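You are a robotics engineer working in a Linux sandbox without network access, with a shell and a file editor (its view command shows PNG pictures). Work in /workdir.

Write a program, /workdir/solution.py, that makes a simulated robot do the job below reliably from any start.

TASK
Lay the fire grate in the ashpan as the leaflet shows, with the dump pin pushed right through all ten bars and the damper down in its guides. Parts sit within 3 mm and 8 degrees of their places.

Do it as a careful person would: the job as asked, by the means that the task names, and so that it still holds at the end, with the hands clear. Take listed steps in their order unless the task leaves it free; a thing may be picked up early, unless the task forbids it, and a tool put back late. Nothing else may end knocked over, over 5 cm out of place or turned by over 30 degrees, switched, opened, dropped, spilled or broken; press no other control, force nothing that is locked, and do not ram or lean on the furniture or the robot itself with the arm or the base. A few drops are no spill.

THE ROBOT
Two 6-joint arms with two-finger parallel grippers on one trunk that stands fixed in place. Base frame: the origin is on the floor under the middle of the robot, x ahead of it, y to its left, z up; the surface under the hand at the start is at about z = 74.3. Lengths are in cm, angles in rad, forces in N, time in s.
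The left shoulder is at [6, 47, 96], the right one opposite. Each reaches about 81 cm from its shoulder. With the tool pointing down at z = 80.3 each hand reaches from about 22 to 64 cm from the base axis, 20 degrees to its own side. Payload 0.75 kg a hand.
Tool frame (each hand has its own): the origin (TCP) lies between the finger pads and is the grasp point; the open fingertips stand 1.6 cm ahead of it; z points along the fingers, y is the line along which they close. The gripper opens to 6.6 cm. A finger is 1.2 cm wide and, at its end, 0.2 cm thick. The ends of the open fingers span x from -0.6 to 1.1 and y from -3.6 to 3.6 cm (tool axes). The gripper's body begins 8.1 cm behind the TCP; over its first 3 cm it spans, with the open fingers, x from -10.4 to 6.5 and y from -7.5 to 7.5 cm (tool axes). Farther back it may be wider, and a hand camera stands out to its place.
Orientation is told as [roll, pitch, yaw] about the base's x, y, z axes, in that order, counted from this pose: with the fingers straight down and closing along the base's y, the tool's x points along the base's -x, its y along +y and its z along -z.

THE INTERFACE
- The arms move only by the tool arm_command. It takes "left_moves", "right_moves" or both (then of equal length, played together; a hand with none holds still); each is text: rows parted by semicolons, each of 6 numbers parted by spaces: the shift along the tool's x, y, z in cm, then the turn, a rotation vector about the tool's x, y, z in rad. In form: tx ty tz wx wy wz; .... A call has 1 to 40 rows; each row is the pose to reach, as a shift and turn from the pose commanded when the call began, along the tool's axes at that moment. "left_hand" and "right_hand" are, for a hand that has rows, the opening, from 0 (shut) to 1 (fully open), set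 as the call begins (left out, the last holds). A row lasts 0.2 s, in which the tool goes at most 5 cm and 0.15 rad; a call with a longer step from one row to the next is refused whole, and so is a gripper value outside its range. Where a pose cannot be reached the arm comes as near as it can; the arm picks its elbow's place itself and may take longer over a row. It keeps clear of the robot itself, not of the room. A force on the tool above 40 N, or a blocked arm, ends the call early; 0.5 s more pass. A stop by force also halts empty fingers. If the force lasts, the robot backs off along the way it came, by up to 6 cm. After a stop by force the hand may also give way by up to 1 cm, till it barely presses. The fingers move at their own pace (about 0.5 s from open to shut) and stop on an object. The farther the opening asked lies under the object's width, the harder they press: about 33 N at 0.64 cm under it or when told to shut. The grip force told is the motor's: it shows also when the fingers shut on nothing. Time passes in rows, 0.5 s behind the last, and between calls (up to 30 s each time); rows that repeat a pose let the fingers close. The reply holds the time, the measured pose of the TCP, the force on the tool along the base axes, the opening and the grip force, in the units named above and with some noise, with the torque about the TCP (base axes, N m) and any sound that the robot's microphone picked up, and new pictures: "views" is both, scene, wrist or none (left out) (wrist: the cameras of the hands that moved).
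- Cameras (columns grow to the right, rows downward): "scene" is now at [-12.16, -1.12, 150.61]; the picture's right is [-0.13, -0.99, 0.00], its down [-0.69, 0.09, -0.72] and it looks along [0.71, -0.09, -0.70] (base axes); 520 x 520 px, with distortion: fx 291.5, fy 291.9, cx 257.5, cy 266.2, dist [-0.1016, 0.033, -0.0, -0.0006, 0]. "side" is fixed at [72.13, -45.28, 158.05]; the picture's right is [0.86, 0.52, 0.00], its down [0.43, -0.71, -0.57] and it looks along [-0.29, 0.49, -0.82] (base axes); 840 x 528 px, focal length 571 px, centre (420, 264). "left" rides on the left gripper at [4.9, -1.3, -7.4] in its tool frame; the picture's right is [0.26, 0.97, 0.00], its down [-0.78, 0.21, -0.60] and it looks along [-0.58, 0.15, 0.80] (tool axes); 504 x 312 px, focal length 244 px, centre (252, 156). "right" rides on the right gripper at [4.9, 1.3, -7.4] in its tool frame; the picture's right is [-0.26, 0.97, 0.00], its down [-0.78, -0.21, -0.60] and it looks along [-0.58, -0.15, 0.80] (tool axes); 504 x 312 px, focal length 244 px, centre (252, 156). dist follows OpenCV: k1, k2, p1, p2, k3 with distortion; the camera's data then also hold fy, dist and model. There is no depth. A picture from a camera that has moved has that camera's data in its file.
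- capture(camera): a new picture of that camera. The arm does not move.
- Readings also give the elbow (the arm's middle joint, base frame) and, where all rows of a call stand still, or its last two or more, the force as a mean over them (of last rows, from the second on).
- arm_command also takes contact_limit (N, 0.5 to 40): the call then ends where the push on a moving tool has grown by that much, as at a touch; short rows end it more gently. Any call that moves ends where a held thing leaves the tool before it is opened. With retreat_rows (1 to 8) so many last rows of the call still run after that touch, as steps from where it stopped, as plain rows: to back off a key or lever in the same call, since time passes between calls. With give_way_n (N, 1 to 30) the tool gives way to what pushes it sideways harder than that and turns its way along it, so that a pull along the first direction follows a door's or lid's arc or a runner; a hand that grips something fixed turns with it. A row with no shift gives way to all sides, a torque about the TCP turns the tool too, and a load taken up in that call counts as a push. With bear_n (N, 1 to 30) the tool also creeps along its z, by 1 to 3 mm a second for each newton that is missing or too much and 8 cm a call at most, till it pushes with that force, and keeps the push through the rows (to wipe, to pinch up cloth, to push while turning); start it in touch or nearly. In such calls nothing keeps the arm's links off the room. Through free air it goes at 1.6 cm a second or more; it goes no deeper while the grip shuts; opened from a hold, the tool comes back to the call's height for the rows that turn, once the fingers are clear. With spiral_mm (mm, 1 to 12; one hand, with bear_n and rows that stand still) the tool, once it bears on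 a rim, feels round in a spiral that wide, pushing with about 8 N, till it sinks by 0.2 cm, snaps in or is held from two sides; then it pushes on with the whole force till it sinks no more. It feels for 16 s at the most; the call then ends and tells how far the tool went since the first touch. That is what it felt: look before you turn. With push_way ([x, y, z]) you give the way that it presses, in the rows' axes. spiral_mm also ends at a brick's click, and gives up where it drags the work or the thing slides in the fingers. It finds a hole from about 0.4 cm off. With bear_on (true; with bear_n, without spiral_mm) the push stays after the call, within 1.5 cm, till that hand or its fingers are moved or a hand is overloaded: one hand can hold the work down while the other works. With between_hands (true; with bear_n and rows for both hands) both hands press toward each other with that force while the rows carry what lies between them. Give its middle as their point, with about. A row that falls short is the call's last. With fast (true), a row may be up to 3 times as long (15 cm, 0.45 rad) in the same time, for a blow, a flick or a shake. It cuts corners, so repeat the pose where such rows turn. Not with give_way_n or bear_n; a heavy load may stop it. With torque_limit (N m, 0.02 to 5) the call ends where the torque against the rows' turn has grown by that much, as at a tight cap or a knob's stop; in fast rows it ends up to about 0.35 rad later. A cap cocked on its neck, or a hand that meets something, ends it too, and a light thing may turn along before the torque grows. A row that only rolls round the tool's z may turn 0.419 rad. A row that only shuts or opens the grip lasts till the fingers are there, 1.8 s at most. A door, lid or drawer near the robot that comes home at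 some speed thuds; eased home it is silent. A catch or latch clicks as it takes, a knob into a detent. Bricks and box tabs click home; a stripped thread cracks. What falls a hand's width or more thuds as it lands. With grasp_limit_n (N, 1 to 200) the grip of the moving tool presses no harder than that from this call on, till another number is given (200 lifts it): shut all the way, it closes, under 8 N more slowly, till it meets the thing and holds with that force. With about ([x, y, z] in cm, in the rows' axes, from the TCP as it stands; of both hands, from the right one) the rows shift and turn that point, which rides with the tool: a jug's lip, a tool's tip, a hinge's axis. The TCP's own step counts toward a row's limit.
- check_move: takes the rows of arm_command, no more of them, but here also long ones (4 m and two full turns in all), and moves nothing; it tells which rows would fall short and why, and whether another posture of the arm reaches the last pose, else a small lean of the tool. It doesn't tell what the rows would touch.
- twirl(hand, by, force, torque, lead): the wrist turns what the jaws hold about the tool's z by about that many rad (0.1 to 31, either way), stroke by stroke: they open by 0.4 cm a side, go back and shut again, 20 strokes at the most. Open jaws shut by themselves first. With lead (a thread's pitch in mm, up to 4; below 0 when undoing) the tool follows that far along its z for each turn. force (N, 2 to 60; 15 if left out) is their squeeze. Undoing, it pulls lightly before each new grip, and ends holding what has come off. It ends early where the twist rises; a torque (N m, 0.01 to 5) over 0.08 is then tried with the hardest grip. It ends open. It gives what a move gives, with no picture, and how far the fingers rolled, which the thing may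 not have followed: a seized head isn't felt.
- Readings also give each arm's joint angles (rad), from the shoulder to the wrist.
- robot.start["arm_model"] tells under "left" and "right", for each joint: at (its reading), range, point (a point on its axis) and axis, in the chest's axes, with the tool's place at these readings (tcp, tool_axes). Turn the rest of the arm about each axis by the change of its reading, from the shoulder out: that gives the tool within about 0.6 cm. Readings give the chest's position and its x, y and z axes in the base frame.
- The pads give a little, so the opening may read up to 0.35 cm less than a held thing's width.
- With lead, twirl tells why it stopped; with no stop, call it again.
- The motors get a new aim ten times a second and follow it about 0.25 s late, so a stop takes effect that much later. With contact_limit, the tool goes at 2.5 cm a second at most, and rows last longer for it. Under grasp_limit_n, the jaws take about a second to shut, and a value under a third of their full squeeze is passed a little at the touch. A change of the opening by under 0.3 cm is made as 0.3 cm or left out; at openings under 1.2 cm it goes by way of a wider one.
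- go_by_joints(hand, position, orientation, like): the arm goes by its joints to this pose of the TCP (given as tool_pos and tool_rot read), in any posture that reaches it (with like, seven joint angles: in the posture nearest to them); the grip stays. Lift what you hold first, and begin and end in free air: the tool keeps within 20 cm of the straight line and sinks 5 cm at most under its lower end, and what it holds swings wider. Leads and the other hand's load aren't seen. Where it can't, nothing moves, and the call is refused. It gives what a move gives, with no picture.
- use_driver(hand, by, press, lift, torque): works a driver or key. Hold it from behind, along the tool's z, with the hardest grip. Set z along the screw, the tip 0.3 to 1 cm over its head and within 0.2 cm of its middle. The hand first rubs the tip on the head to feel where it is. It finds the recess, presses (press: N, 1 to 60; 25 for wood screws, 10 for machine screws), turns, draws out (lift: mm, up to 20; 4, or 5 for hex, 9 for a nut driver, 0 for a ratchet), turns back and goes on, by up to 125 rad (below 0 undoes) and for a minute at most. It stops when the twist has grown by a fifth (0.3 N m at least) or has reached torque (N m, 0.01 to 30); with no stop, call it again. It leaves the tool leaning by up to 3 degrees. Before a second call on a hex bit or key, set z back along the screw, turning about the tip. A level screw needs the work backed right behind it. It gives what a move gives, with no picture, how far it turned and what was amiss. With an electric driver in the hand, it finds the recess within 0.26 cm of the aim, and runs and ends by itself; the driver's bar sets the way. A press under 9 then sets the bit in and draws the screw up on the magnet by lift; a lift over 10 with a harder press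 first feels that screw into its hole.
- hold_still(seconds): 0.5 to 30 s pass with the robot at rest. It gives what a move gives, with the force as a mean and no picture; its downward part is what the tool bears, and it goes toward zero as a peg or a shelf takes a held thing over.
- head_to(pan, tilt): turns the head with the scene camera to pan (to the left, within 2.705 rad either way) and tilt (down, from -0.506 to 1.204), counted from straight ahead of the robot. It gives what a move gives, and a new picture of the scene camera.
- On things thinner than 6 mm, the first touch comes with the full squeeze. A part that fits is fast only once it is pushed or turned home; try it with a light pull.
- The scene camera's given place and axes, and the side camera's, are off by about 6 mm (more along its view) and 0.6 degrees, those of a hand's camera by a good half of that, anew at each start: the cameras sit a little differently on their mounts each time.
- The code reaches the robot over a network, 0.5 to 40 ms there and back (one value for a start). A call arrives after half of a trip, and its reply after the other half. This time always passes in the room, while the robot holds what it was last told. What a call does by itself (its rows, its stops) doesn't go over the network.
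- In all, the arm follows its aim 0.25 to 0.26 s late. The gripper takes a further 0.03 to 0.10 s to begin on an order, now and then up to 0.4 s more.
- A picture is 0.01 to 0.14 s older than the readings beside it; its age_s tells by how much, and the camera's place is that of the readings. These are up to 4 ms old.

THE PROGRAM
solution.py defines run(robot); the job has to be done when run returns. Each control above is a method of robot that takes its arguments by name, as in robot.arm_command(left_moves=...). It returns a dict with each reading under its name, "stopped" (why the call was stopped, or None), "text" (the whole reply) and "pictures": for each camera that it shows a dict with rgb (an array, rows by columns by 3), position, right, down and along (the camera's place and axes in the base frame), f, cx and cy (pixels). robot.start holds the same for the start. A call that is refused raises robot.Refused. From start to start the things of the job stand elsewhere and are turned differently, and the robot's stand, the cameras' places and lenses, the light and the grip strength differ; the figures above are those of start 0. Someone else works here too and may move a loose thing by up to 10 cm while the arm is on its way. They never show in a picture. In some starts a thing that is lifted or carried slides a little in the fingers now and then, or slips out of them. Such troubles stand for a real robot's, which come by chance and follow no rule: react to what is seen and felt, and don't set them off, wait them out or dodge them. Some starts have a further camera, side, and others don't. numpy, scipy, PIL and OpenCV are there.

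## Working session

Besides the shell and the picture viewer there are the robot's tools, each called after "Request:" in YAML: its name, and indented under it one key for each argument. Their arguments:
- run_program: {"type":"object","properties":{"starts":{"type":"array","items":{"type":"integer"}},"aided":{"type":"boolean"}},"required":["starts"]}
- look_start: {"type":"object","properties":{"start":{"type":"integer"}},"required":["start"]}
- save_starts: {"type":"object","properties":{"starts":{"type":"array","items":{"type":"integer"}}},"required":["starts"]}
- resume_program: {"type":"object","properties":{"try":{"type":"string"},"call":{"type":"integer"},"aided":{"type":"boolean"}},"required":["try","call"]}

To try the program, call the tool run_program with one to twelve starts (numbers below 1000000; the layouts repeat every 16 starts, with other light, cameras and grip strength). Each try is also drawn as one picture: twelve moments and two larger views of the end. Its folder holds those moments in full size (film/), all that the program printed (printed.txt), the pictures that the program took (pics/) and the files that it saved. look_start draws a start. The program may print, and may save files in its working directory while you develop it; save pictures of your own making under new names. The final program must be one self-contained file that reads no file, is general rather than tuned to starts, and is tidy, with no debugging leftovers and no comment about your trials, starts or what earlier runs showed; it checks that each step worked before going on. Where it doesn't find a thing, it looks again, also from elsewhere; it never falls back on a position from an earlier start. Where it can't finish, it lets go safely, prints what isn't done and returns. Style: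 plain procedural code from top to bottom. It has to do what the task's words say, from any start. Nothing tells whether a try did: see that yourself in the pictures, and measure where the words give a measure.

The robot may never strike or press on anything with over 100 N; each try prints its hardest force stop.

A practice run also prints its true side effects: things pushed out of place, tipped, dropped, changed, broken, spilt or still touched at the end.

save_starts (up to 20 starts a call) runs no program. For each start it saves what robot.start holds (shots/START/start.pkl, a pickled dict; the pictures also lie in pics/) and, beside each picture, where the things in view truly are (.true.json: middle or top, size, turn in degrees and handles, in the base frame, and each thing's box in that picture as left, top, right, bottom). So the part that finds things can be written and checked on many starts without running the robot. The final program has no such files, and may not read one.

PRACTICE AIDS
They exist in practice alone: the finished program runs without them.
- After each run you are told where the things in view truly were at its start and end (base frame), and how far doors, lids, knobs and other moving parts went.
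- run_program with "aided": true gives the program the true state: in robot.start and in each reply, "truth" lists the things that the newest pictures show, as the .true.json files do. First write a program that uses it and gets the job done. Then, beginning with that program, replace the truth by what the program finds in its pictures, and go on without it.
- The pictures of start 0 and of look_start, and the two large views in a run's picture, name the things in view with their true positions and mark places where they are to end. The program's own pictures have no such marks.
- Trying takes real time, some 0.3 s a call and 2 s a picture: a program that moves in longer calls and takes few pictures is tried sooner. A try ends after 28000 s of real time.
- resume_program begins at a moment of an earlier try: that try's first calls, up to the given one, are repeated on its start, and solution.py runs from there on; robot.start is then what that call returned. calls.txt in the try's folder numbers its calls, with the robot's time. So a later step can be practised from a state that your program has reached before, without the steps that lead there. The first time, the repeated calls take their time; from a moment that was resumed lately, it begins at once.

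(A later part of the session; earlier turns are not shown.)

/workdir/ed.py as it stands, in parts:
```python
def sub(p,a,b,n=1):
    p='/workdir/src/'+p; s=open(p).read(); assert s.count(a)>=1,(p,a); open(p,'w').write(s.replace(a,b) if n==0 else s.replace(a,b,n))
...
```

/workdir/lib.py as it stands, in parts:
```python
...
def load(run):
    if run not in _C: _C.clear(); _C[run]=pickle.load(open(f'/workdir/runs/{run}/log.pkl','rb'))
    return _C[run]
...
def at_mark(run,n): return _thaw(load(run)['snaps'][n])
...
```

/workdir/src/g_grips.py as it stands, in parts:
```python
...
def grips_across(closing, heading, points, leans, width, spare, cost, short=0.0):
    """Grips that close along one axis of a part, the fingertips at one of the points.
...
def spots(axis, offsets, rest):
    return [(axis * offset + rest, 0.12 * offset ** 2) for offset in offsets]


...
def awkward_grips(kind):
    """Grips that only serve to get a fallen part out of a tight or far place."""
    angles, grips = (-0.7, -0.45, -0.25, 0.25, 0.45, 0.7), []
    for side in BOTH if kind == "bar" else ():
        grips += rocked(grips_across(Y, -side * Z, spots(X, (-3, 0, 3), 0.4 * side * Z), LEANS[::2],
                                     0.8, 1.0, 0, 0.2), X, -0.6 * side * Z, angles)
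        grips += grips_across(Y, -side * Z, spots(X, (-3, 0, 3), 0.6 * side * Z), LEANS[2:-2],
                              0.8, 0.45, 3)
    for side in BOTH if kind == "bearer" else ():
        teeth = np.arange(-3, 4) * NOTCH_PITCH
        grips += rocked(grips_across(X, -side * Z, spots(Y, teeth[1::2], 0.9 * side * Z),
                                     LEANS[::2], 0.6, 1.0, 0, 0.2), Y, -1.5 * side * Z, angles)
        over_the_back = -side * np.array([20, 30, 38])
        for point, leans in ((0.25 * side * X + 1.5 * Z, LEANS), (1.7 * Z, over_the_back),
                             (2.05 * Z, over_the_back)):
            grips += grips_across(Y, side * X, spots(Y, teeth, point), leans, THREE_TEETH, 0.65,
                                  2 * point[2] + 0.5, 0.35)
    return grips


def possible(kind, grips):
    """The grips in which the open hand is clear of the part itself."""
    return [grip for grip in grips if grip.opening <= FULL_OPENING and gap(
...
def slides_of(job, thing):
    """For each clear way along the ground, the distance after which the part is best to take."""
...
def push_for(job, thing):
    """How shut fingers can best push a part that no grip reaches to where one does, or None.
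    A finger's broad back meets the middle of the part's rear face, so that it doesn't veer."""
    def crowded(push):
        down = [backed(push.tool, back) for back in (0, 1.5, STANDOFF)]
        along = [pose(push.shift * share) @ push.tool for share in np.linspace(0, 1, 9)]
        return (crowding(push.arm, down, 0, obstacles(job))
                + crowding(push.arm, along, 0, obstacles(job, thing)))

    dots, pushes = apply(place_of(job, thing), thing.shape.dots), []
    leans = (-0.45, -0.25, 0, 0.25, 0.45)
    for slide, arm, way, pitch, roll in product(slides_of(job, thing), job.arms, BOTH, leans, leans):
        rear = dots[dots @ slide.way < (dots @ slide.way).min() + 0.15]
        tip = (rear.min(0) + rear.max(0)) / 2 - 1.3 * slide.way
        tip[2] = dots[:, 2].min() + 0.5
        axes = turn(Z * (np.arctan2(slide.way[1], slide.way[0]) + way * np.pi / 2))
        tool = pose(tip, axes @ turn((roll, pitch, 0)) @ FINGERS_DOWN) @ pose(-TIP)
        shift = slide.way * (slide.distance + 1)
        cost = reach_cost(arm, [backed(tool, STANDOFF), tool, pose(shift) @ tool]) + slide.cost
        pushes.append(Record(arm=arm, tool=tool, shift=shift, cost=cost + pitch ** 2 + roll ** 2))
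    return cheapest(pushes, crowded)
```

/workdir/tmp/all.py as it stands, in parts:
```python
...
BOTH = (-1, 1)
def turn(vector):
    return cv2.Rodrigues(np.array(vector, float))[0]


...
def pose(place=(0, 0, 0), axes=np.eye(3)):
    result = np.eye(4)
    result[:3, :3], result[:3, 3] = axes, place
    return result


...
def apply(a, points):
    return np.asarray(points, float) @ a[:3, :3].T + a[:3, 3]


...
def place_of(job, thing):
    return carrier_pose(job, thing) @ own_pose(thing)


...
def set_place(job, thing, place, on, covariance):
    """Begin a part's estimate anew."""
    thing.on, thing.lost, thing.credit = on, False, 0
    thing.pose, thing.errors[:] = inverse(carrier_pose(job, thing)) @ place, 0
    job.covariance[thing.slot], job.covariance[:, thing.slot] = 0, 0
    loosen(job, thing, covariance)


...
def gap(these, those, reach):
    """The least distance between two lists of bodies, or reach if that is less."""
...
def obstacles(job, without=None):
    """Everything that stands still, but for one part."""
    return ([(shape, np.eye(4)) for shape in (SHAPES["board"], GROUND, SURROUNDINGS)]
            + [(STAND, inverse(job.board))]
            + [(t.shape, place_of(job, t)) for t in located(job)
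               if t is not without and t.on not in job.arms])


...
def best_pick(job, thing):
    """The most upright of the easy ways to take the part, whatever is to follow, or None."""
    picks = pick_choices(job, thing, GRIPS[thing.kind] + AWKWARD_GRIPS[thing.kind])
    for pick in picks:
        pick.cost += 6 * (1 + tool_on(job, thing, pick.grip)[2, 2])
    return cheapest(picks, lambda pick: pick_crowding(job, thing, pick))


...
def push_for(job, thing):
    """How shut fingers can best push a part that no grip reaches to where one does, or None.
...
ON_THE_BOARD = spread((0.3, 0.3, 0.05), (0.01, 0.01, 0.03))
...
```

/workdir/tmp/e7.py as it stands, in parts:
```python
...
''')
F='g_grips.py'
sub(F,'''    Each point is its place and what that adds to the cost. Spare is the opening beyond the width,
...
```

```bash
cd /workdir; cat > cov.py <<'E'
from lib import *
def first(run):
    D=load(run); L=[l for l in open(f'runs/{run}/trace.txt') if 'MARK lay' in l][0]
    return at_mark(run,int(L.split()[0]))
def verdict(job,thing,place):
    old=place_of(job,thing); set_place(job,thing,place,None,ON_THE_BOARD); thing.lost=False
    g=gap([(thing.shape,place)],obstacles(job,thing),0.3)
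    r='-'
    p=best_pick(job,thing)
    if p: r='pick %.0f'%p.cost
    else:
        p=push_for(job,thing)
        if p: r='push %.0f'%p.cost
    set_place(job,thing,old,None,ON_THE_BOARD)
    return r+(' (%.1f)'%g if g<-0.15 else '')
for run in sys.argv[1:]:
    job=first(run); print(run,job.board[:3,3])
    for t in job.things[1:3]:
        y=place_of(job,t)[1,3]; out=[]
        for name,x,z,a in (('front',9.7,0.3,-np.pi/2),('frontfar',8.8,0.3,-np.pi/2),('frontlean',10.6,0.9,-1.25),('on holder',12.5,1.4,np.pi/2),('backlean',14.4,0.9,1.25),('back',15.3,0.3,np.pi/2),('back rev',15.3,0.3,-np.pi/2),('mat',18.1,-0.9,np.pi/2),('matlean',17.2,-0.35,1.9)):
            out.append(name+': '+verdict(job,t,pose((x,y,z),turn(Y*a))))
        print('  bearer',round(y),' | '.join(out),flush=True)
    for side in BOTH:
        t=max(job.things[3:13],key=lambda t:side*place_of(job,t)[1,3]); out=[]
        for name,x,y,z,a in (('edge',0,26.4,0.6,1.9),('lean',0,28.3,-0.57,1.93),('lean rev',0,28.3,-0.57,-1.2),('flat',0,28.6,-0.85,1.57),('flat+3',3,28.6,-0.85,1.57),('out',0,29.2,-1.0,1.57)):
            out.append(name+': '+verdict(job,t,pose((x,y*side,z),turn(-X*a*side))))
        print('  bar',side,' | '.join(out),flush=True)
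    t=[t for t in job.things if t.kind=='pin'][0]; out=[]
    for x,z in ((-10.5,0.5),(-11.3,0.5),(-13.9,0.5),(-15,0.5),(-16.8,-0.7),(-18.5,-1.0)):
        out.append('%s: '%x+verdict(job,t,pose((x,13.5,z),turn(-X*0.035))))
    print('  pin',' | '.join(out),flush=True)
    t=[t for t in job.things if t.kind=='damper'][0]; out=[]
    for name,x,z,a in (('knob up front',-14.6,0.15,np.pi/2),('knob up back',-8.6,0.15,np.pi/2),('knob down front',-14.5,1.3,-np.pi/2+0.7),('knob down back',-8.8,1.3,-np.pi/2+0.7),('knob down rev',-14.5,1.7,-np.pi/2-0.95),('mat up',-18.3,-1.05,np.pi/2)):
        pl=pose((x,-15,z),turn(Y*a)); pl[2,3]+= (0 if x>-17 else -1.2)-apply(pl,t.shape.dots)[:,2].min()
        out.append(name+': '+verdict(job,t,pl))
    print('  damper',' | '.join(out),flush=True)
E
(timeout 560 python cov.py 039_start64 039_start70 039_start71 > tmp/c1.txt 2>&1 & timeout 560 python cov.py 039_start75 039_start68 > tmp/c2.txt 2>&1; wait); cat tmp/c1.txt tmp/c2.txt
```

```text
039_start64 [45.  -0.5 75.5]
  bearer -14 front: pick 4 | frontfar: pick 6 | frontlean: pick 3 (-0.2) | on holder: pick 4 | backlean: pick 4 (-0.2) | back: pick 6 | back rev: pick 5 | mat: pick 8 | matlean: - (-0.2)
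  bearer 13 front: pick 4 | frontfar: pick 5 | frontlean: pick 3 (-0.2) | on holder: pick 4 | backlean: pick 4 (-0.2) | back: pick 5 | back rev: pick 5 | mat: pick 6 | matlean: - (-0.2)
  bar -1 edge: pick 8 | lean: push 6 | lean rev: push 8 | flat: - (-0.3) | flat+3: - (-0.3) | out: - (-0.9)
  bar 1 edge: pick 8 | lean: push 9 | lean rev: - | flat: push 5 | flat+3: - | out: push 7
  pin -10.5: pick 2 | -11.3: pick 0 | -13.9: pick 0 | -15: pick 0 | -16.8: - | -18.5: pick 2
  damper knob up front: pick 1 | knob up back: pick 1 | knob down front: pick 5 | knob down back: pick 4 | knob down rev: pick 4 | mat up: pick 1
039_start70 [45.5 -5.  75.5]
  bearer -14 front: pick 4 | frontfar: pick 4 | frontlean: pick 3 (-0.2) | on holder: pick 3 | backlean: pick 4 (-0.2) | back: pick 5 | back rev: pick 5 | mat: pick 5 | matlean: - (-0.2)
  bearer 14 front: pick 5 | frontfar: pick 6 | frontlean: pick 3 (-0.2) | on holder: pick 5 | backlean: pick 5 (-0.2) | back: pick 8 | back rev: pick 7 | mat: - | matlean: - (-0.2)
  bar -1 edge: pick 8 | lean: push 6 | lean rev: push 8 | flat: - (-0.3) | flat+3: - (-0.3) | out: - (-0.9)
  bar 1 edge: pick 8 | lean: push 9 | lean rev: - | flat: push 5 | flat+3: - | out: push 7
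  pin -10.5: pick 2 | -11.3: pick 0 | -13.9: pick 0 | -15: pick 0 | -16.8: - | -18.5: pick 2
  damper knob up front: pick 1 | knob up back: pick 1 | knob down front: pick 5 | knob down back: pick 4 | knob down rev: pick 4 | mat up: pick 1
039_start71 [46.5  5.  75.5]
  bearer -14 front: pick 6 | frontfar: pick 6 | frontlean: pick 3 (-0.2) | on holder: pick 6 | backlean: pick 5 (-0.2) | back: pick 8 | back rev: pick 8 | mat: - | matlean: - (-0.2)
  bearer 13 front: pick 4 | frontfar: pick 4 | frontlean: pick 3 (-0.2) | on holder: pick 3 | backlean: pick 4 (-0.2) | back: pick 5 | back rev: pick 5 | mat: pick 5 | matlean: - (-0.2)
039_start75 [48.5 -4.5 75.5]
  bearer -14 front: pick 4 | frontfar: pick 6 | frontlean: pick 3 (-0.2) | on holder: pick 5 | backlean: pick 5 (-0.2) | back: pick 6 | back rev: pick 6 | mat: - | matlean: - (-0.2)
  bearer 13 front: pick 7 | frontfar: pick 9 | frontlean: pick 4 (-0.2) | on holder: pick 10 | backlean: pick 9 (-0.2) | back: - | back rev: pick 10 | mat: - | matlean: - (-0.2)
  bar -1 edge: pick 8 | lean: push 7 | lean rev: push 8 | flat: - (-0.3) | flat+3: - (-0.3) | out: - (-0.9)
  bar 1 edge: pick 10 | lean: push 9 | lean rev: - | flat: push 5 | flat+3: - | out: push 7
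  pin -10.5: pick 2 | -11.3: pick 0 | -13.9: pick 0 | -15: pick 0 | -16.8: - | -18.5: pick 1
  damper knob up front: pick 1 | knob up back: pick 1 | knob down front: pick 5 | knob down back: pick 3 | knob down rev: pick 4 | mat up: pick 1
039_start68 [55.5  6.  75.5]
  bearer -14 front: - | frontfar: - | frontlean: pick 7 (-0.2) | on holder: - | backlean: - (-0.2) | back: - | back rev: - | mat: - | matlean: - (-0.2)
  bearer 14 front: pick 6 | frontfar: pick 8 | frontlean: pick 4 (-0.2) | on holder: pick 9 | backlean: pick 9 (-0.2) | back: - | back rev: pick 10 | mat: - | matlean: - (-0.2)
  bar -1 edge: push 6 | lean: - | lean rev: - | flat: - (-0.3) | flat+3: - (-0.3) | out: - (-0.9)
  bar 1 edge: pick 9 | lean: push 9 | lean rev: - | flat: push 5 | flat+3: - | out: push 7
  pin -10.5: pick 2 | -11.3: pick 1 | -13.9: pick 0 | -15: pick 0 | -16.8: - | -18.5: pick 1
  damper knob up front: pick 1 | knob up back: pick 1 | knob down front: pick 3 | knob down back: pick 3 | knob down rev: pick 4 | mat up: pick 1
```

```bash
cd /workdir; cat > tmp/e1.py <<'E'
import sys; sys.path.insert(0,'/workdir')
from ed import *
sub('g_grips.py','''                                  2 * point[2] + 0.5, 0.35)
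''','''                                  2 * point[2] + 0.5, 0.35)
    for roll in np.arange(24) * np.pi / 12 if kind == "pin" else ():
        closing, heading = turn(Y * roll) @ X, turn(Y * roll) @ -Z
        grips += grips_across(closing, heading, spots(Y, (-3.5, 0, 3.5), 0.25 * heading - 3 * Y),
                              (-20, 0, 20), 0.48, 0.45, 3, 0.15)
''')
sub('g_grips.py','''    for slide, arm, way, pitch, roll in product(slides_of(job, thing), job.arms, BOTH, leans, leans):''','''    slides = slides_of(job, thing)
    for slide, arm, way, pitch, roll in product(slides, job.arms, BOTH, leans, leans):''')
E
python tmp/e1.py; cat > v2.py <<'E'
exec(open('cov.py').read().split('for run in')[0])
job=first('039_start64'); t=[t for t in job.things if t.kind=='pin'][0]
for x,z,yaw in ((-16.8,-0.68,0),(-17,-0.68,0),(-16.6,-0.68,0.027),(-17.4,-0.8,0.05)):
    print(x,verdict(job,t,pose((x,13.5,z),turn(-Z*yaw)@turn(-X*0.03))))
E
python v2.py; ./build.sh; awk 'length>100' src/*.py
```

```text
-16.8 push 8
-17 pick 5
-16.6 -
-17.4 pick 3
```

Request:
run_program:
  starts: [76,77,78,79,80,81,82,83,84,85,86,99]

```text
start 76: the program ran to its end; ended at 879 s after 490 calls; force stops 0; side effects: none; picture: runs/042_start76/film.png
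truly, at the start (base frame, cm): notched bearer middle [58.5, 18.5, 77.4], turned -90.0 degrees; notched bearer middle [58.5, -8.5, 77.4], turned -90.0 degrees; fire bar middle [46.0, 17.8, 76.7], turned -90.0 degrees; fire bar middle [46.0, 20.7, 76.7], turned -90.0 degrees; fire bar middle [46.0, 23.6, 76.7], turned -90.0 degrees; fire bar middle [46.0, 26.5, 76.7], turned -90.0 degrees; fire bar middle [46.0, 29.4, 76.7], turned -90.0 degrees; fire bar middle [46.0, -7.8, 76.7], turned -90.0 degrees; fire bar middle [46.0, -10.7, 76.7], turned -90.0 degrees; fire bar middle [46.0, -13.6, 76.7], turned -90.0 degrees; fire bar middle [46.0, -16.5, 76.7], turned -90.0 degrees; fire bar middle [46.0, -19.4, 76.7], turned -90.0 degrees; damper middle [33.5, -3.4, 76.3], turned 99.0 degrees; dump pin middle [33.4, 18.5, 77.2], turned 0.0 degrees; ashpan middle [45.6, 5.0, 79.0], turned -90.0 degrees; grease cup middle [32.5, 36.5, 75.8], turned -90.0 degrees
truly, at the end (base frame, cm): notched bearer middle [50.1, 5.0, 79.6], turned -90.0 degrees; notched bearer middle [42.1, 5.0, 79.6], turned -90.0 degrees; fire bar middle [46.0, 5.9, 81.3], turned -90.0 degrees; fire bar middle [45.9, 7.6, 81.3], turned -90.0 degrees; fire bar middle [46.1, 9.2, 81.3], turned -90.0 degrees; fire bar middle [45.9, 10.9, 81.3], turned -90.0 degrees; fire bar middle [46.0, 12.5, 81.3], turned -90.0 degrees; fire bar middle [46.0, 4.2, 81.3], turned -90.0 degrees; fire bar middle [46.0, 2.6, 81.3], turned -90.0 degrees; fire bar middle [46.0, 0.9, 81.3], turned -90.0 degrees; fire bar middle [46.0, -0.7, 81.3], turned -90.0 degrees; fire bar middle [46.0, -2.4, 81.3], turned -90.0 degrees; damper middle [38.0, 5.0, 78.2], turned -90.0 degrees; dump pin middle [46.0, 5.1, 81.2],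 turned 0.0 degrees; grease cup middle [32.5, 36.5, 75.8], turned -90.0 degrees; grease cup middle [32.5, 43.5, 75.8], turned -90.0 degrees
26 43 search damper 14 True [-13.21  -8.53   1.56  -1.15  -0.1   -2.77] 
399 409 lay damper 14 False
409 420 search damper 14 True [-16.31  -8.5    0.86   0.57  -0.02   3.01] 
429 445 hand_over damper 14 True
The grate is laid, the pin pushed through and the damper down.
calls 489 cpu 261 t 879.5

start 77: the program ran to its end; ended at 671 s after 422 calls; force stops 0; side effects: none; picture: runs/042_start77/film.png
truly, at the start (base frame, cm): notched bearer middle [58.5, 13.5, 77.4], turned -90.0 degrees; notched bearer middle [58.5, -13.5, 77.4], turned -90.0 degrees; fire bar middle [46.0, 12.8, 76.7], turned -90.0 degrees; fire bar middle [46.0, 15.7, 76.7], turned -90.0 degrees; fire bar middle [46.0, 18.6, 76.7], turned -90.0 degrees; fire bar middle [46.0, 21.5, 76.7], turned -90.0 degrees; fire bar middle [46.0, 24.4, 76.7], turned -90.0 degrees; fire bar middle [46.0, -12.8, 76.7], turned -90.0 degrees; fire bar middle [46.0, -15.7, 76.7], turned -90.0 degrees; fire bar middle [46.0, -18.6, 76.7], turned -90.0 degrees; fire bar middle [46.0, -21.5, 76.7], turned -90.0 degrees; fire bar middle [46.0, -24.4, 76.7], turned -90.0 degrees; damper middle [33.4, -15.0, 77.7], turned -90.0 degrees; dump pin middle [33.4, 13.5, 77.2], turned 0.0 degrees; ashpan middle [45.6, 0.0, 79.0], turned -90.0 degrees; grate kit board middle [46.0, 0.0, 75.9], turned -90.0 degrees
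truly, at the end (base frame, cm): notched bearer middle [50.1, 0.0, 79.6], turned -90.0 degrees; notched bearer middle [42.1, 0.0, 79.6], turned -90.0 degrees; fire bar middle [46.1, 0.9, 81.3], turned -90.0 degrees; fire bar middle [46.1, 2.5, 81.3], turned -90.0 degrees; fire bar middle [46.1, 4.2, 81.3], turned -90.0 degrees; fire bar middle [46.1, 5.9, 81.3], turned -90.0 degrees; fire bar middle [46.1, 7.5, 81.3], turned -90.0 degrees; fire bar middle [46.2, -0.8, 81.3], turned -90.0 degrees; fire bar middle [46.1, -2.5, 81.3], turned -90.0 degrees; fire bar middle [46.2, -4.1, 81.3], turned -90.0 degrees; fire bar middle [46.1, -5.8, 81.3], turned -90.0 degrees; fire bar middle [46.1, -7.5, 81.3], turned -90.0 degrees; damper middle [38.1, 0.0, 78.2], turned -90.0 degrees; dump pin middle [46.1, 0.1, 81.2], turned 0.0 degrees; engine lamp middle [32.3, 45.0, 77.3], turned -90.0 degrees; grease cup middle [32.5, 38.5, 75.8], turned -90.0 degrees
The grate is laid, the pin pushed through and the damper down.
calls 421 cpu 178 t 671.1

start 78: the program ran to its end; ended at 827 s after 504 calls; force stops 0; side effects: none; picture: runs/042_start78/film.png
truly, at the start (base frame, cm): notched bearer middle [58.5, 13.5, 77.4], turned -90.0 degrees; notched bearer middle [58.5, -13.5, 77.4], turned -90.0 degrees; fire bar middle [46.0, 12.8, 76.7], turned -90.0 degrees; fire bar middle [46.0, 15.7, 76.7], turned -90.0 degrees; fire bar middle [46.0, 18.6, 76.7], turned -90.0 degrees; fire bar middle [46.0, 21.5, 76.7], turned -90.0 degrees; fire bar middle [46.0, 24.4, 76.7], turned -90.0 degrees; fire bar middle [43.2, -11.2, 76.7], turned 92.0 degrees; fire bar middle [46.0, -15.7, 76.7], turned -90.0 degrees; fire bar middle [46.0, -18.6,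 76.7], turned -90.0 degrees; fire bar middle [46.0, -21.5, 76.7], turned -90.0 degrees; fire bar middle [46.0, -24.4, 76.7], turned -90.0 degrees; damper middle [33.4, -15.0, 77.7], turned -90.0 degrees; dump pin middle [33.4, 13.5, 77.2], turned 0.0 degrees; ashpan middle [45.6, 0.0, 79.0], turned -90.0 degrees; grease cup middle [32.5, 31.5, 75.8], turned -90.0 degrees
truly, at the end (base frame, cm): notched bearer middle [50.0, 0.0, 79.6], turned -90.0 degrees; notched bearer middle [42.1, 0.0, 79.6], turned -90.0 degrees; fire bar middle [46.2, 0.9, 81.3], turned -90.0 degrees; fire bar middle [46.2, 2.5, 81.3], turned -90.0 degrees; fire bar middle [46.0, 4.2, 81.3], turned -90.0 degrees; fire bar middle [46.0, 5.8, 81.3], turned -90.0 degrees; fire bar middle [46.0, 7.5, 81.3], turned -90.0 degrees; fire bar middle [46.1, -0.9, 81.3], turned 90.0 degrees; fire bar middle [46.1, -2.5, 81.3], turned -90.0 degrees; fire bar middle [46.1, -4.1, 81.3], turned -90.0 degrees; fire bar middle [46.0, -5.8, 81.3], turned -90.0 degrees; fire bar middle [46.1, -7.5, 81.3], turned -90.0 degrees; damper middle [38.0, 0.1, 78.2], turned -90.0 degrees; dump pin middle [46.1, 0.1, 81.2], turned 0.0 degrees; engine lamp middle [32.3, 45.0, 77.3], turned -90.0 degrees; grease cup middle [32.5, 38.5, 75.8], turned -90.0 degrees
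26 43 search bar 3 True [ -2.81 -11.22   1.21  -0.01   0.     0.04] 
The grate is laid, the pin pushed through and the damper down.
calls 503 cpu 219 t 827.1

start 79: the program ran to its end; ended at 885 s after 512 calls; force stops 1, the hardest at 40 N; side effects: none; picture: runs/042_start79/film.png
truly, at the start (base frame, cm): notched bearer middle [58.5, 18.5, 77.4], turned -90.0 degrees; notched bearer middle [58.5, -8.5, 77.4], turned -90.0 degrees; fire bar middle [46.0, 17.8, 76.7], turned -90.0 degrees; fire bar middle [46.0, 20.7, 76.7], turned -90.0 degrees; fire bar middle [46.0, 23.6, 76.7], turned -90.0 degrees; fire bar middle [46.0, 26.5, 76.7], turned -90.0 degrees; fire bar middle [46.0, 29.4, 76.7], turned -90.0 degrees; fire bar middle [46.0, -7.8, 76.7], turned -90.0 degrees; fire bar middle [46.0, -10.7, 76.7], turned -90.0 degrees; fire bar middle [46.0, -13.6, 76.7], turned -90.0 degrees; fire bar middle [46.0, -16.5, 76.7], turned -90.0 degrees; fire bar middle [46.0, -19.4, 76.7], turned -90.0 degrees; damper middle [33.6, -2.7, 77.7], turned -92.0 degrees; dump pin middle [33.4, 18.5, 77.2], turned 0.0 degrees; ashpan middle [45.6, 5.0, 79.0], turned -90.0 degrees; safety valve middle [40.5, 36.5, 76.9], turned -90.0 degrees
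truly, at the end (base frame, cm): notched bearer middle [50.0, 5.0, 79.6], turned -90.0 degrees; notched bearer middle [42.0, 5.1, 79.6], turned -90.0 degrees; fire bar middle [46.1, 5.9, 81.3], turned -90.0 degrees; fire bar middle [46.1, 7.5, 81.3], turned -90.0 degrees; fire bar middle [46.0, 9.2, 81.3], turned -90.0 degrees; fire bar middle [46.1, 10.9, 81.3], turned -90.0 degrees; fire bar middle [46.0, 12.5, 81.3], turned -90.0 degrees; fire bar middle [46.1, 0.9, 81.3], turned -90.0 degrees; fire bar middle [46.0, 4.2, 81.3], turned -90.0 degrees; fire bar middle [46.0, 2.6, 81.3], turned -90.0 degrees; fire bar middle [46.0, -0.7, 81.3], turned -90.0 degrees; fire bar middle [46.0, -2.4, 81.3], turned -90.0 degrees; damper middle [38.0, 5.1, 78.2], turned -90.0 degrees; dump pin middle [46.1, 5.1, 81.2], turned 0.0 degrees; grease cup middle [32.5, 36.5, 75.8], turned -90.0 degrees; grease cup middle [32.5, 43.5, 75.8], turned -90.0 degrees
26 43 search damper 14 True [-11.44  -7.7    2.25  -0.    -0.03  -0.04] 
100 112 lay bar 3 False
141 160 search bar 3 True [  1.07 -12.75   1.15   0.     0.05   3.14] 
The grate is laid, the pin pushed through and the damper down.
calls 511 cpu 240 t 885.4

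start 80: the program ran to its end; ended at 773 s after 458 calls; force stops 0; side effects: none; picture: runs/042_start80/film.png
truly, at the start (base frame, cm): notched bearer middle [58.5, 13.5, 77.4], turned -90.0 degrees; notched bearer middle [58.5, -13.5, 77.4], turned -90.0 degrees; fire bar middle [46.0, 12.8, 76.7], turned -90.0 degrees; fire bar middle [46.0, 15.7, 76.7], turned -90.0 degrees; fire bar middle [46.0, 18.6, 76.7], turned -90.0 degrees; fire bar middle [46.0, 21.5, 76.7], turned -90.0 degrees; fire bar middle [46.0, 24.4, 76.7], turned -90.0 degrees; fire bar middle [46.0, -12.8, 76.7], turned -90.0 degrees; fire bar middle [46.0, -15.7, 76.7], turned -90.0 degrees; fire bar middle [46.0, -18.6, 76.7], turned -90.0 degrees; fire bar middle [46.0, -21.5, 76.7], turned -90.0 degrees; fire bar middle [46.0, -24.4, 76.7], turned -90.0 degrees; damper middle [32.9, -10.9, 77.4], turned 52.0 degrees; dump pin middle [33.4, 13.5, 77.2], turned 0.0 degrees; ashpan middle [45.6, 0.0, 79.0], turned -90.0 degrees; grate kit board middle [46.0, 0.0, 75.9], turned -90.0 degrees
truly, at the end (base frame, cm): notched bearer middle [50.1, 0.0, 79.6], turned -90.0 degrees; notched bearer middle [42.1, 0.0, 79.6], turned -90.0 degrees; fire bar middle [46.1, 0.9, 81.3], turned -90.0 degrees; fire bar middle [46.1, 2.5, 81.3], turned -90.0 degrees; fire bar middle [46.2, 4.2, 81.3], turned -90.0 degrees; fire bar middle [46.1, 5.9, 81.3], turned -90.0 degrees; fire bar middle [46.2, 7.5, 81.3], turned -90.0 degrees; fire bar middle [46.1, -0.9, 81.3], turned -90.0 degrees; fire bar middle [46.1, -2.4, 81.3], turned -90.0 degrees; fire bar middle [46.1, -4.1, 81.3], turned -90.0 degrees; fire bar middle [46.2, -5.8, 81.3], turned -90.0 degrees;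 fire bar middle [46.1, -7.4, 81.3], turned -90.0 degrees; damper middle [38.1, 0.0, 78.2], turned -90.0 degrees; dump pin middle [46.2, 0.1, 81.2], turned 180.0 degrees; engine lamp middle [32.3, 45.0, 77.3], turned -90.0 degrees; grease cup middle [32.5, 38.5, 75.8], turned -90.0 degrees
26 43 search damper 14 True [-13.87 -10.27   2.16   0.27  -0.09   2.47] 
The grate is laid, the pin pushed through and the damper down.
calls 457 cpu 209 t 773.1

start 81: the program ran to its end; ended at 891 s after 506 calls; force stops 0; side effects: none; picture: runs/042_start81/film.png
truly, at the start (base frame, cm): notched bearer middle [58.5, 13.5, 77.4], turned -90.0 degrees; notched bearer middle [58.5, -13.5, 77.4], turned -90.0 degrees; fire bar middle [46.0, 12.8, 76.7], turned -90.0 degrees; fire bar middle [46.0, 15.7, 76.7], turned -90.0 degrees; fire bar middle [46.0, 18.6, 76.7], turned -90.0 degrees; fire bar middle [46.0, 21.5, 76.7], turned -90.0 degrees; fire bar middle [46.0, 24.4, 76.7], turned -90.0 degrees; fire bar middle [46.0, -12.8, 76.7], turned -90.0 degrees; fire bar middle [46.0, -15.7, 76.7], turned -90.0 degrees; fire bar middle [46.0, -18.6, 76.7], turned -90.0 degrees; fire bar middle [46.0, -21.5, 76.7], turned -90.0 degrees; fire bar middle [46.0, -24.4, 76.7], turned -90.0 degrees; damper middle [30.8, -11.3, 76.0], turned 93.0 degrees; dump pin middle [33.4, 13.5, 77.2], turned 0.0 degrees; grease cup middle [32.5, 31.5, 75.8], turned -90.0 degrees; safety valve middle [40.5, 31.5, 76.9], turned -90.0 degrees
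truly, at the end (base frame, cm): notched bearer middle [42.1, 0.0, 79.6], turned -89.0 degrees; notched bearer middle [50.0, 0.1, 79.6], turned -89.0 degrees; fire bar middle [46.1, 0.9, 81.3], turned -90.0 degrees; fire bar middle [46.0, 2.6, 81.3], turned -89.0 degrees; fire bar middle [46.0, 4.2, 81.3], turned -90.0 degrees; fire bar middle [46.0, 5.9, 81.3], turned -90.0 degrees; fire bar middle [46.0, 7.5, 81.3], turned -89.0 degrees; fire bar middle [46.1, -0.8, 81.3], turned -90.0 degrees; fire bar middle [46.1, -2.4, 81.3], turned -90.0 degrees; fire bar middle [46.1, -4.1, 81.3], turned -90.0 degrees; fire bar middle [46.1, -5.8, 81.3], turned -90.0 degrees; fire bar middle [46.2, -7.4, 81.3], turned -90.0 degrees; damper middle [38.0, -0.1, 78.2], turned -89.0 degrees; dump pin middle [46.1, 0.1, 81.2], turned -179.0 degrees; engine lamp middle [32.3, 45.0, 77.3], turned -90.0 degrees; grease cup middle [32.5, 38.5, 75.8], turned -90.0 degrees
26 43 search damper 14 True [-16.13 -11.34   0.91  -0.59  -0.03  -3.04] 
425 444 hand_over damper 14 True
The grate is laid, the pin pushed through and the damper down.
calls 505 cpu 231 t 891.2

start 82: the program ran to its end; ended at 834 s after 488 calls; force stops 0; side effects: none; picture: runs/042_start82/film.png
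truly, at the start (base frame, cm): notched bearer middle [58.5, 8.5, 77.4], turned -90.0 degrees; notched bearer middle [58.5, -18.5, 77.4], turned -90.0 degrees; fire bar middle [46.0, 7.8, 76.7], turned -90.0 degrees; fire bar middle [46.0, 10.7, 76.7], turned -90.0 degrees; fire bar middle [46.0, 13.6, 76.7], turned -90.0 degrees; fire bar middle [46.0, 16.5, 76.7], turned -90.0 degrees; fire bar middle [46.0, 19.4, 76.7], turned -90.0 degrees; fire bar middle [46.0, -17.8, 76.7], turned -90.0 degrees; fire bar middle [46.0, -20.7, 76.7], turned -90.0 degrees; fire bar middle [46.0, -23.6, 76.7], turned -90.0 degrees; fire bar middle [46.0, -26.5, 76.7], turned -90.0 degrees; fire bar middle [46.0, -29.4, 76.7], turned -90.0 degrees; damper middle [27.9, -19.4, 75.7], turned -40.0 degrees; dump pin middle [33.4, 8.5, 77.2], turned 0.0 degrees; ashpan middle [45.6, -5.0, 79.0], turned -90.0 degrees; grease cup middle [32.5, 26.5, 75.8], turned -90.0 degrees
truly, at the end (base frame, cm): notched bearer middle [42.0, -5.1, 79.6], turned -90.0 degrees; notched bearer middle [50.0, -5.0, 79.6], turned -90.0 degrees; fire bar middle [46.0, -4.2, 81.3], turned -89.0 degrees; fire bar middle [46.0, -2.6, 81.3], turned -90.0 degrees; fire bar middle [46.0, -0.9, 81.3], turned -89.0 degrees; fire bar middle [46.0, 0.8, 81.3], turned -90.0 degrees; fire bar middle [46.0, 2.4, 81.3], turned -90.0 degrees; fire bar middle [46.0, -5.9, 81.3], turned -90.0 degrees; fire bar middle [46.0, -7.5, 81.3], turned -90.0 degrees; fire bar middle [46.0, -9.2, 81.3], turned -90.0 degrees; fire bar middle [46.1, -10.9, 81.3], turned -90.0 degrees; fire bar middle [46.1, -12.5, 81.3], turned -90.0 degrees; damper middle [38.0, -5.0, 78.2], turned -90.0 degrees; dump pin middle [46.1, -4.9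, 81.2], turned -180.0 degrees; engine lamp middle [32.3, 40.0, 77.3], turned -90.0 degrees; grease cup middle [32.5, 33.5, 75.8], turned -90.0 degrees
26 42 search damper 14 True [-18.98 -14.44   0.79   0.45  -2.18   1.35] 
430 446 hand_over damper 14 True
The grate is laid, the pin pushed through and the damper down.
calls 487 cpu 218 t 834.3

start 83: the program ran to its end; ended at 998 s after 527 calls; force stops 0; side effects: none; picture: runs/042_start83/film.png
truly, at the start (base frame, cm): notched bearer middle [63.5, 8.5, 77.4], turned -90.0 degrees; notched bearer middle [63.5, -18.5, 77.4], turned -90.0 degrees; fire bar middle [51.0, 7.8, 76.7], turned -90.0 degrees; fire bar middle [51.0, 10.7, 76.7], turned -90.0 degrees; fire bar middle [51.0, 13.6, 76.7], turned -90.0 degrees; fire bar middle [51.0, 16.5, 76.7], turned -90.0 degrees; fire bar middle [48.4, 23.3, 74.6], turned 90.0 degrees; fire bar middle [51.0, -17.8, 76.7], turned -90.0 degrees; fire bar middle [51.0, -20.7, 76.7], turned -90.0 degrees; fire bar middle [51.0, -23.6, 76.7], turned -90.0 degrees; fire bar middle [51.0, -26.5, 76.7], turned -90.0 degrees; fire bar middle [51.0, -29.4, 76.7], turned -90.0 degrees; damper middle [38.0, -15.4, 77.4], turned 59.0 degrees; dump pin middle [38.4, 8.5, 77.2], turned 0.0 degrees; ashpan middle [50.6, -5.0, 79.0], turned -90.0 degrees; grate kit board middle [51.0, -5.0, 75.9], turned -90.0 degrees
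truly, at the end (base frame, cm): notched bearer middle [47.0, -5.1, 79.6], turned -90.0 degrees; notched bearer middle [55.0, -5.0, 79.6], turned -90.0 degrees; fire bar middle [51.0, -4.2, 81.3], turned -90.0 degrees; fire bar middle [51.1, -2.5, 81.3], turned -90.0 degrees; fire bar middle [51.1, -0.9, 81.3], turned -90.0 degrees; fire bar middle [50.9, 0.8, 81.3], turned -90.0 degrees; fire bar middle [50.9, 2.4, 81.3], turned 90.0 degrees; fire bar middle [50.9, -5.8, 81.3], turned -90.0 degrees; fire bar middle [51.0, -7.5, 81.3], turned -90.0 degrees; fire bar middle [51.0, -9.2, 81.3], turned -90.0 degrees; fire bar middle [51.0, -10.8, 81.3], turned -90.0 degrees; fire bar middle [51.0, -12.5, 81.3], turned -90.0 degrees; damper middle [43.0, -5.0, 78.2], turned -90.0 degrees; dump pin middle [51.0, -4.9, 81.2], turned 1.0 degrees; engine lamp middle [37.3, 40.0, 77.3], turned -90.0 degrees; grease cup middle [37.5, 33.5, 75.8], turned -90.0 degrees
26 36 search bar 12 True [-2.68 28.37 -0.79 -1.75  0.   -0.  ] 
36 53 search damper 14 True [-13.92  -9.91   2.19   0.29  -0.07   2.59] 
333 344 rescue bar True
344 357 search bar 12 True [-15.6   29.36  -0.88   0.24  -2.24  -1.98] 
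366 382 hand_over bar 12 True
The grate is laid, the pin pushed through and the damper down.
calls 526 cpu 296 t 997.7

start 84: the program ran to its end; ended at 1010 s after 549 calls; force stops 9, the hardest at 40 N; side effects: none; picture: runs/042_start84/film.png
truly, at the start (base frame, cm): notched bearer middle [68.5, 18.5, 77.4], turned -90.0 degrees; notched bearer middle [68.5, -8.5, 77.4], turned -90.0 degrees; fire bar middle [56.0, 17.8, 76.7], turned -90.0 degrees; fire bar middle [56.0, 20.7, 76.7], turned -90.0 degrees; fire bar middle [56.0, 23.6, 76.7], turned -90.0 degrees; fire bar middle [56.0, 26.5, 76.7], turned -90.0 degrees; fire bar middle [56.0, 29.4, 76.7], turned -90.0 degrees; fire bar middle [56.0, -7.8, 76.7], turned -90.0 degrees; fire bar middle [56.0, -10.7, 76.7], turned -90.0 degrees; fire bar middle [56.0, -13.6, 76.7], turned -90.0 degrees; fire bar middle [56.0, -16.5, 76.7], turned -90.0 degrees; fire bar middle [56.0, -19.4, 76.7], turned -90.0 degrees; damper middle [37.5, -2.6, 75.1], turned -110.0 degrees; dump pin middle [43.4, 18.5, 77.2], turned 0.0 degrees; grease cup middle [42.5, 36.5, 75.8], turned -90.0 degrees; safety valve middle [50.5, 36.5, 76.9], turned -90.0 degrees
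truly, at the end (base frame, cm): notched bearer middle [60.1, 5.2, 79.6], turned -90.0 degrees; notched bearer middle [52.2, 5.1, 79.6], turned -90.0 degrees; fire bar middle [56.1, 6.0, 81.3], turned -89.0 degrees; fire bar middle [56.1, 7.6, 81.3], turned -89.0 degrees; fire bar middle [56.1, 9.3, 81.3], turned -90.0 degrees; fire bar middle [56.0, 10.9, 81.3], turned -89.0 degrees; fire bar middle [56.0, 12.6, 81.3], turned -89.0 degrees; fire bar middle [56.2, 4.4, 81.3], turned 91.0 degrees; fire bar middle [56.2, 2.7, 81.3], turned -89.0 degrees; fire bar middle [56.2, 1.0, 81.3], turned -89.0 degrees; fire bar middle [56.1, -0.7, 81.3], turned -89.0 degrees; fire bar middle [56.2, -2.3, 81.3], turned -89.0 degrees; damper middle [48.1, 5.2, 78.2], turned -90.0 degrees; dump pin middle [56.2, 5.2, 81.2], turned 1.0 degrees; grease cup middle [42.5, 43.5, 75.8], turned -90.0 degrees; grease cup middle [42.5, 36.5, 75.8], turned -90.0 degrees
26 45 search damper 14 True [-18.26  -7.92   0.52  -0.06  -1.27  -0.41] 
109 135 lay bar 3 False
138 155 hand_over bar 3 True
494 509 hand_over damper 14 True
The grate is laid, the pin pushed through and the damper down.
calls 548 cpu 341 t 1009.7

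start 85: the program ran to its end; ended at 772 s after 472 calls; force stops 0; side effects: none; picture: runs/042_start85/film.png
truly, at the start (base frame, cm): notched bearer middle [58.5, 13.5, 77.4], turned -90.0 degrees; notched bearer middle [58.5, -13.5, 77.4], turned -90.0 degrees; fire bar middle [46.0, 12.8, 76.7], turned -90.0 degrees; fire bar middle [46.0, 15.7, 76.7], turned -90.0 degrees; fire bar middle [46.0, 18.6, 76.7], turned -90.0 degrees; fire bar middle [46.0, 21.5, 76.7], turned -90.0 degrees; fire bar middle [46.0, 24.4, 76.7], turned -90.0 degrees; fire bar middle [46.0, -12.8, 76.7], turned -90.0 degrees; fire bar middle [46.0, -15.7, 76.7], turned -90.0 degrees; fire bar middle [46.0, -18.6, 76.7], turned -90.0 degrees; fire bar middle [46.0, -21.5, 76.7], turned -90.0 degrees; fire bar middle [46.0, -24.4, 76.7], turned -90.0 degrees; damper middle [32.7, -12.4, 77.3], turned 97.0 degrees; dump pin middle [33.4, 13.5, 77.2], turned 0.0 degrees; ashpan middle [45.6, 0.0, 79.0], turned -90.0 degrees; grate kit board middle [46.0, 0.0, 75.9], turned -90.0 degrees
truly, at the end (base frame, cm): notched bearer middle [42.1, 0.0, 79.6], turned -89.0 degrees; notched bearer middle [50.1, 0.1, 79.6], turned -89.0 degrees; fire bar middle [46.0, 0.9, 81.3], turned -89.0 degrees; fire bar middle [46.0, 2.6, 81.3], turned -89.0 degrees; fire bar middle [46.1, 4.2, 81.3], turned -89.0 degrees; fire bar middle [45.9, 5.9, 81.3], turned -89.0 degrees; fire bar middle [45.9, 7.5, 81.3], turned -89.0 degrees; fire bar middle [46.0, -0.8, 81.3], turned -89.0 degrees; fire bar middle [46.1, -2.4, 81.3], turned -89.0 degrees; fire bar middle [46.1, -4.1, 81.3], turned -89.0 degrees; fire bar middle [46.1, -5.8, 81.3], turned -89.0 degrees;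 fire bar middle [46.2, -7.4, 81.3], turned -89.0 degrees; damper middle [38.1, -0.1, 78.2], turned -89.0 degrees; dump pin middle [46.1, 0.2, 81.2], turned -179.0 degrees; engine lamp middle [32.3, 45.0, 77.3], turned -90.0 degrees; grease cup middle [32.5, 38.5, 75.8], turned -90.0 degrees
26 44 search damper 14 True [-14.25 -12.52   2.19  -0.42  -0.03  -2.99] 
The grate is laid, the pin pushed through and the damper down.
calls 471 cpu 206 t 772.1

start 86: the program ran to its end; ended at 829 s after 489 calls; force stops 0; side effects: none; picture: runs/042_start86/film.png
truly, at the start (base frame, cm): notched bearer middle [58.5, 8.5, 77.4], turned -90.0 degrees; notched bearer middle [58.5, -18.5, 77.4], turned -90.0 degrees; fire bar middle [46.0, 7.8, 76.7], turned -90.0 degrees; fire bar middle [46.0, 10.7, 76.7], turned -90.0 degrees; fire bar middle [46.0, 13.6, 76.7], turned -90.0 degrees; fire bar middle [46.0, 16.5, 76.7], turned -90.0 degrees; fire bar middle [46.0, 19.4, 76.7], turned -90.0 degrees; fire bar middle [46.0, -17.8, 76.7], turned -90.0 degrees; fire bar middle [46.0, -20.7, 76.7], turned -90.0 degrees; fire bar middle [46.0, -23.6, 76.7], turned -90.0 degrees; fire bar middle [46.0, -26.5, 76.7], turned -90.0 degrees; fire bar middle [46.0, -29.4, 76.7], turned -90.0 degrees; damper middle [30.6, -15.3, 76.2], turned 120.0 degrees; dump pin middle [33.4, 8.5, 77.2], turned 0.0 degrees; ashpan middle [45.6, -5.0, 79.0], turned -90.0 degrees; grate kit board middle [46.0, -5.0, 75.9], turned -90.0 degrees
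truly, at the end (base frame, cm): notched bearer middle [42.2, -4.8, 79.6], turned -90.0 degrees; notched bearer middle [50.3, -4.7, 79.6], turned -90.0 degrees; fire bar middle [46.1, -2.3, 81.3], turned -89.0 degrees; fire bar middle [46.2, -4.0, 81.3], turned -89.0 degrees; fire bar middle [46.2, -0.6, 81.3], turned -89.0 degrees; fire bar middle [46.1, 1.0, 81.3], turned -89.0 degrees; fire bar middle [46.1, 2.7, 81.3], turned -89.0 degrees; fire bar middle [46.3, -5.6, 81.3], turned -89.0 degrees; fire bar middle [46.3, -7.2, 81.3], turned -89.0 degrees; fire bar middle [46.3, -8.9, 81.3], turned -89.0 degrees; fire bar middle [46.2, -10.6, 81.3], turned -89.0 degrees; fire bar middle [46.2, -12.3, 81.3], turned -89.0 degrees; damper middle [38.2, -4.8, 78.2], turned -90.0 degrees; dump pin middle [46.3, -4.7, 81.2], turned -180.0 degrees; engine lamp middle [32.3, 40.0, 77.3], turned -90.0 degrees; grease cup middle [32.5, 33.5, 75.8], turned -90.0 degrees
26 44 search damper 14 True [-16.17 -10.59   1.31  -0.79  -0.48  -2.55] 
432 449 hand_over damper 14 True
The grate is laid, the pin pushed through and the damper down.
calls 488 cpu 237 t 829.3

start 99: the program ran to its end; ended at 1153 s after 592 calls; force stops 0; side effects: none; picture: runs/042_start99/film.png
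truly, at the start (base frame, cm): notched bearer middle [63.5, 8.5, 77.4], turned -90.0 degrees; notched bearer middle [63.5, -18.5, 77.4], turned -90.0 degrees; fire bar middle [51.0, 7.8, 76.7], turned -90.0 degrees; fire bar middle [51.0, 10.7, 76.7], turned -90.0 degrees; fire bar middle [51.0, 13.6, 76.7], turned -90.0 degrees; fire bar middle [51.0, 16.5, 76.7], turned -90.0 degrees; fire bar middle [48.4, 23.3, 74.6], turned 90.0 degrees; fire bar middle [51.0, -17.8, 76.7], turned -90.0 degrees; fire bar middle [51.0, -20.7, 76.7], turned -90.0 degrees; fire bar middle [51.0, -23.6, 76.7], turned -90.0 degrees; fire bar middle [51.0, -26.5, 76.7], turned -90.0 degrees; fire bar middle [51.0, -29.4, 76.7], turned -90.0 degrees; damper middle [38.0, -15.4, 77.4], turned 59.0 degrees; dump pin middle [38.4, 8.5, 77.2], turned 0.0 degrees; grease cup middle [37.5, 26.5, 75.8], turned -90.0 degrees; safety valve middle [45.5, 26.5, 76.9], turned -90.0 degrees
truly, at the end (base frame, cm): notched bearer middle [47.1, -5.1, 79.6], turned -90.0 degrees; notched bearer middle [55.1, -5.0, 79.6], turned -90.0 degrees; fire bar middle [51.1, -4.2, 81.3], turned -89.0 degrees; fire bar middle [51.1, -2.5, 81.3], turned -89.0 degrees; fire bar middle [51.1, -0.8, 81.3], turned -90.0 degrees; fire bar middle [51.1, 0.8, 81.3], turned -89.0 degrees; fire bar middle [51.0, 2.5, 81.3], turned 90.0 degrees; fire bar middle [51.0, -7.5, 81.3], turned -90.0 degrees; fire bar middle [51.0, -5.9, 81.3], turned -89.0 degrees; fire bar middle [51.0, -9.2, 81.3], turned -90.0 degrees; fire bar middle [51.0, -10.8, 81.3], turned -90.0 degrees; fire bar middle [51.0, -12.5, 81.3], turned -90.0 degrees; damper middle [43.0, -5.0, 78.2], turned -90.0 degrees; dump pin middle [51.1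, -4.9, 81.2], turned 180.0 degrees; engine lamp middle [37.3, 40.0, 77.3], turned -90.0 degrees; grease cup middle [37.5, 33.5, 75.8], turned -90.0 degrees
26 43 search bar 12 True [-2.66 28.33 -0.86 -1.77 -0.   -0.01] 
43 60 search damper 14 True [-13.9   -9.92   2.19   0.29  -0.07   2.59] 
129 130 lift bar 3 False
121 130 lay bar 3 False
134 152 search bar 3 True [ -0.1  -12.84   1.16   0.     0.    -0.  ] 
398 409 rescue bar True
409 424 search bar 12 True [-15.98  29.1   -0.89   0.2   -2.27  -1.99] 
432 449 hand_over bar 12 True
The grate is laid, the pin pushed through and the damper down.
calls 591 cpu 352 t 1152.7
```

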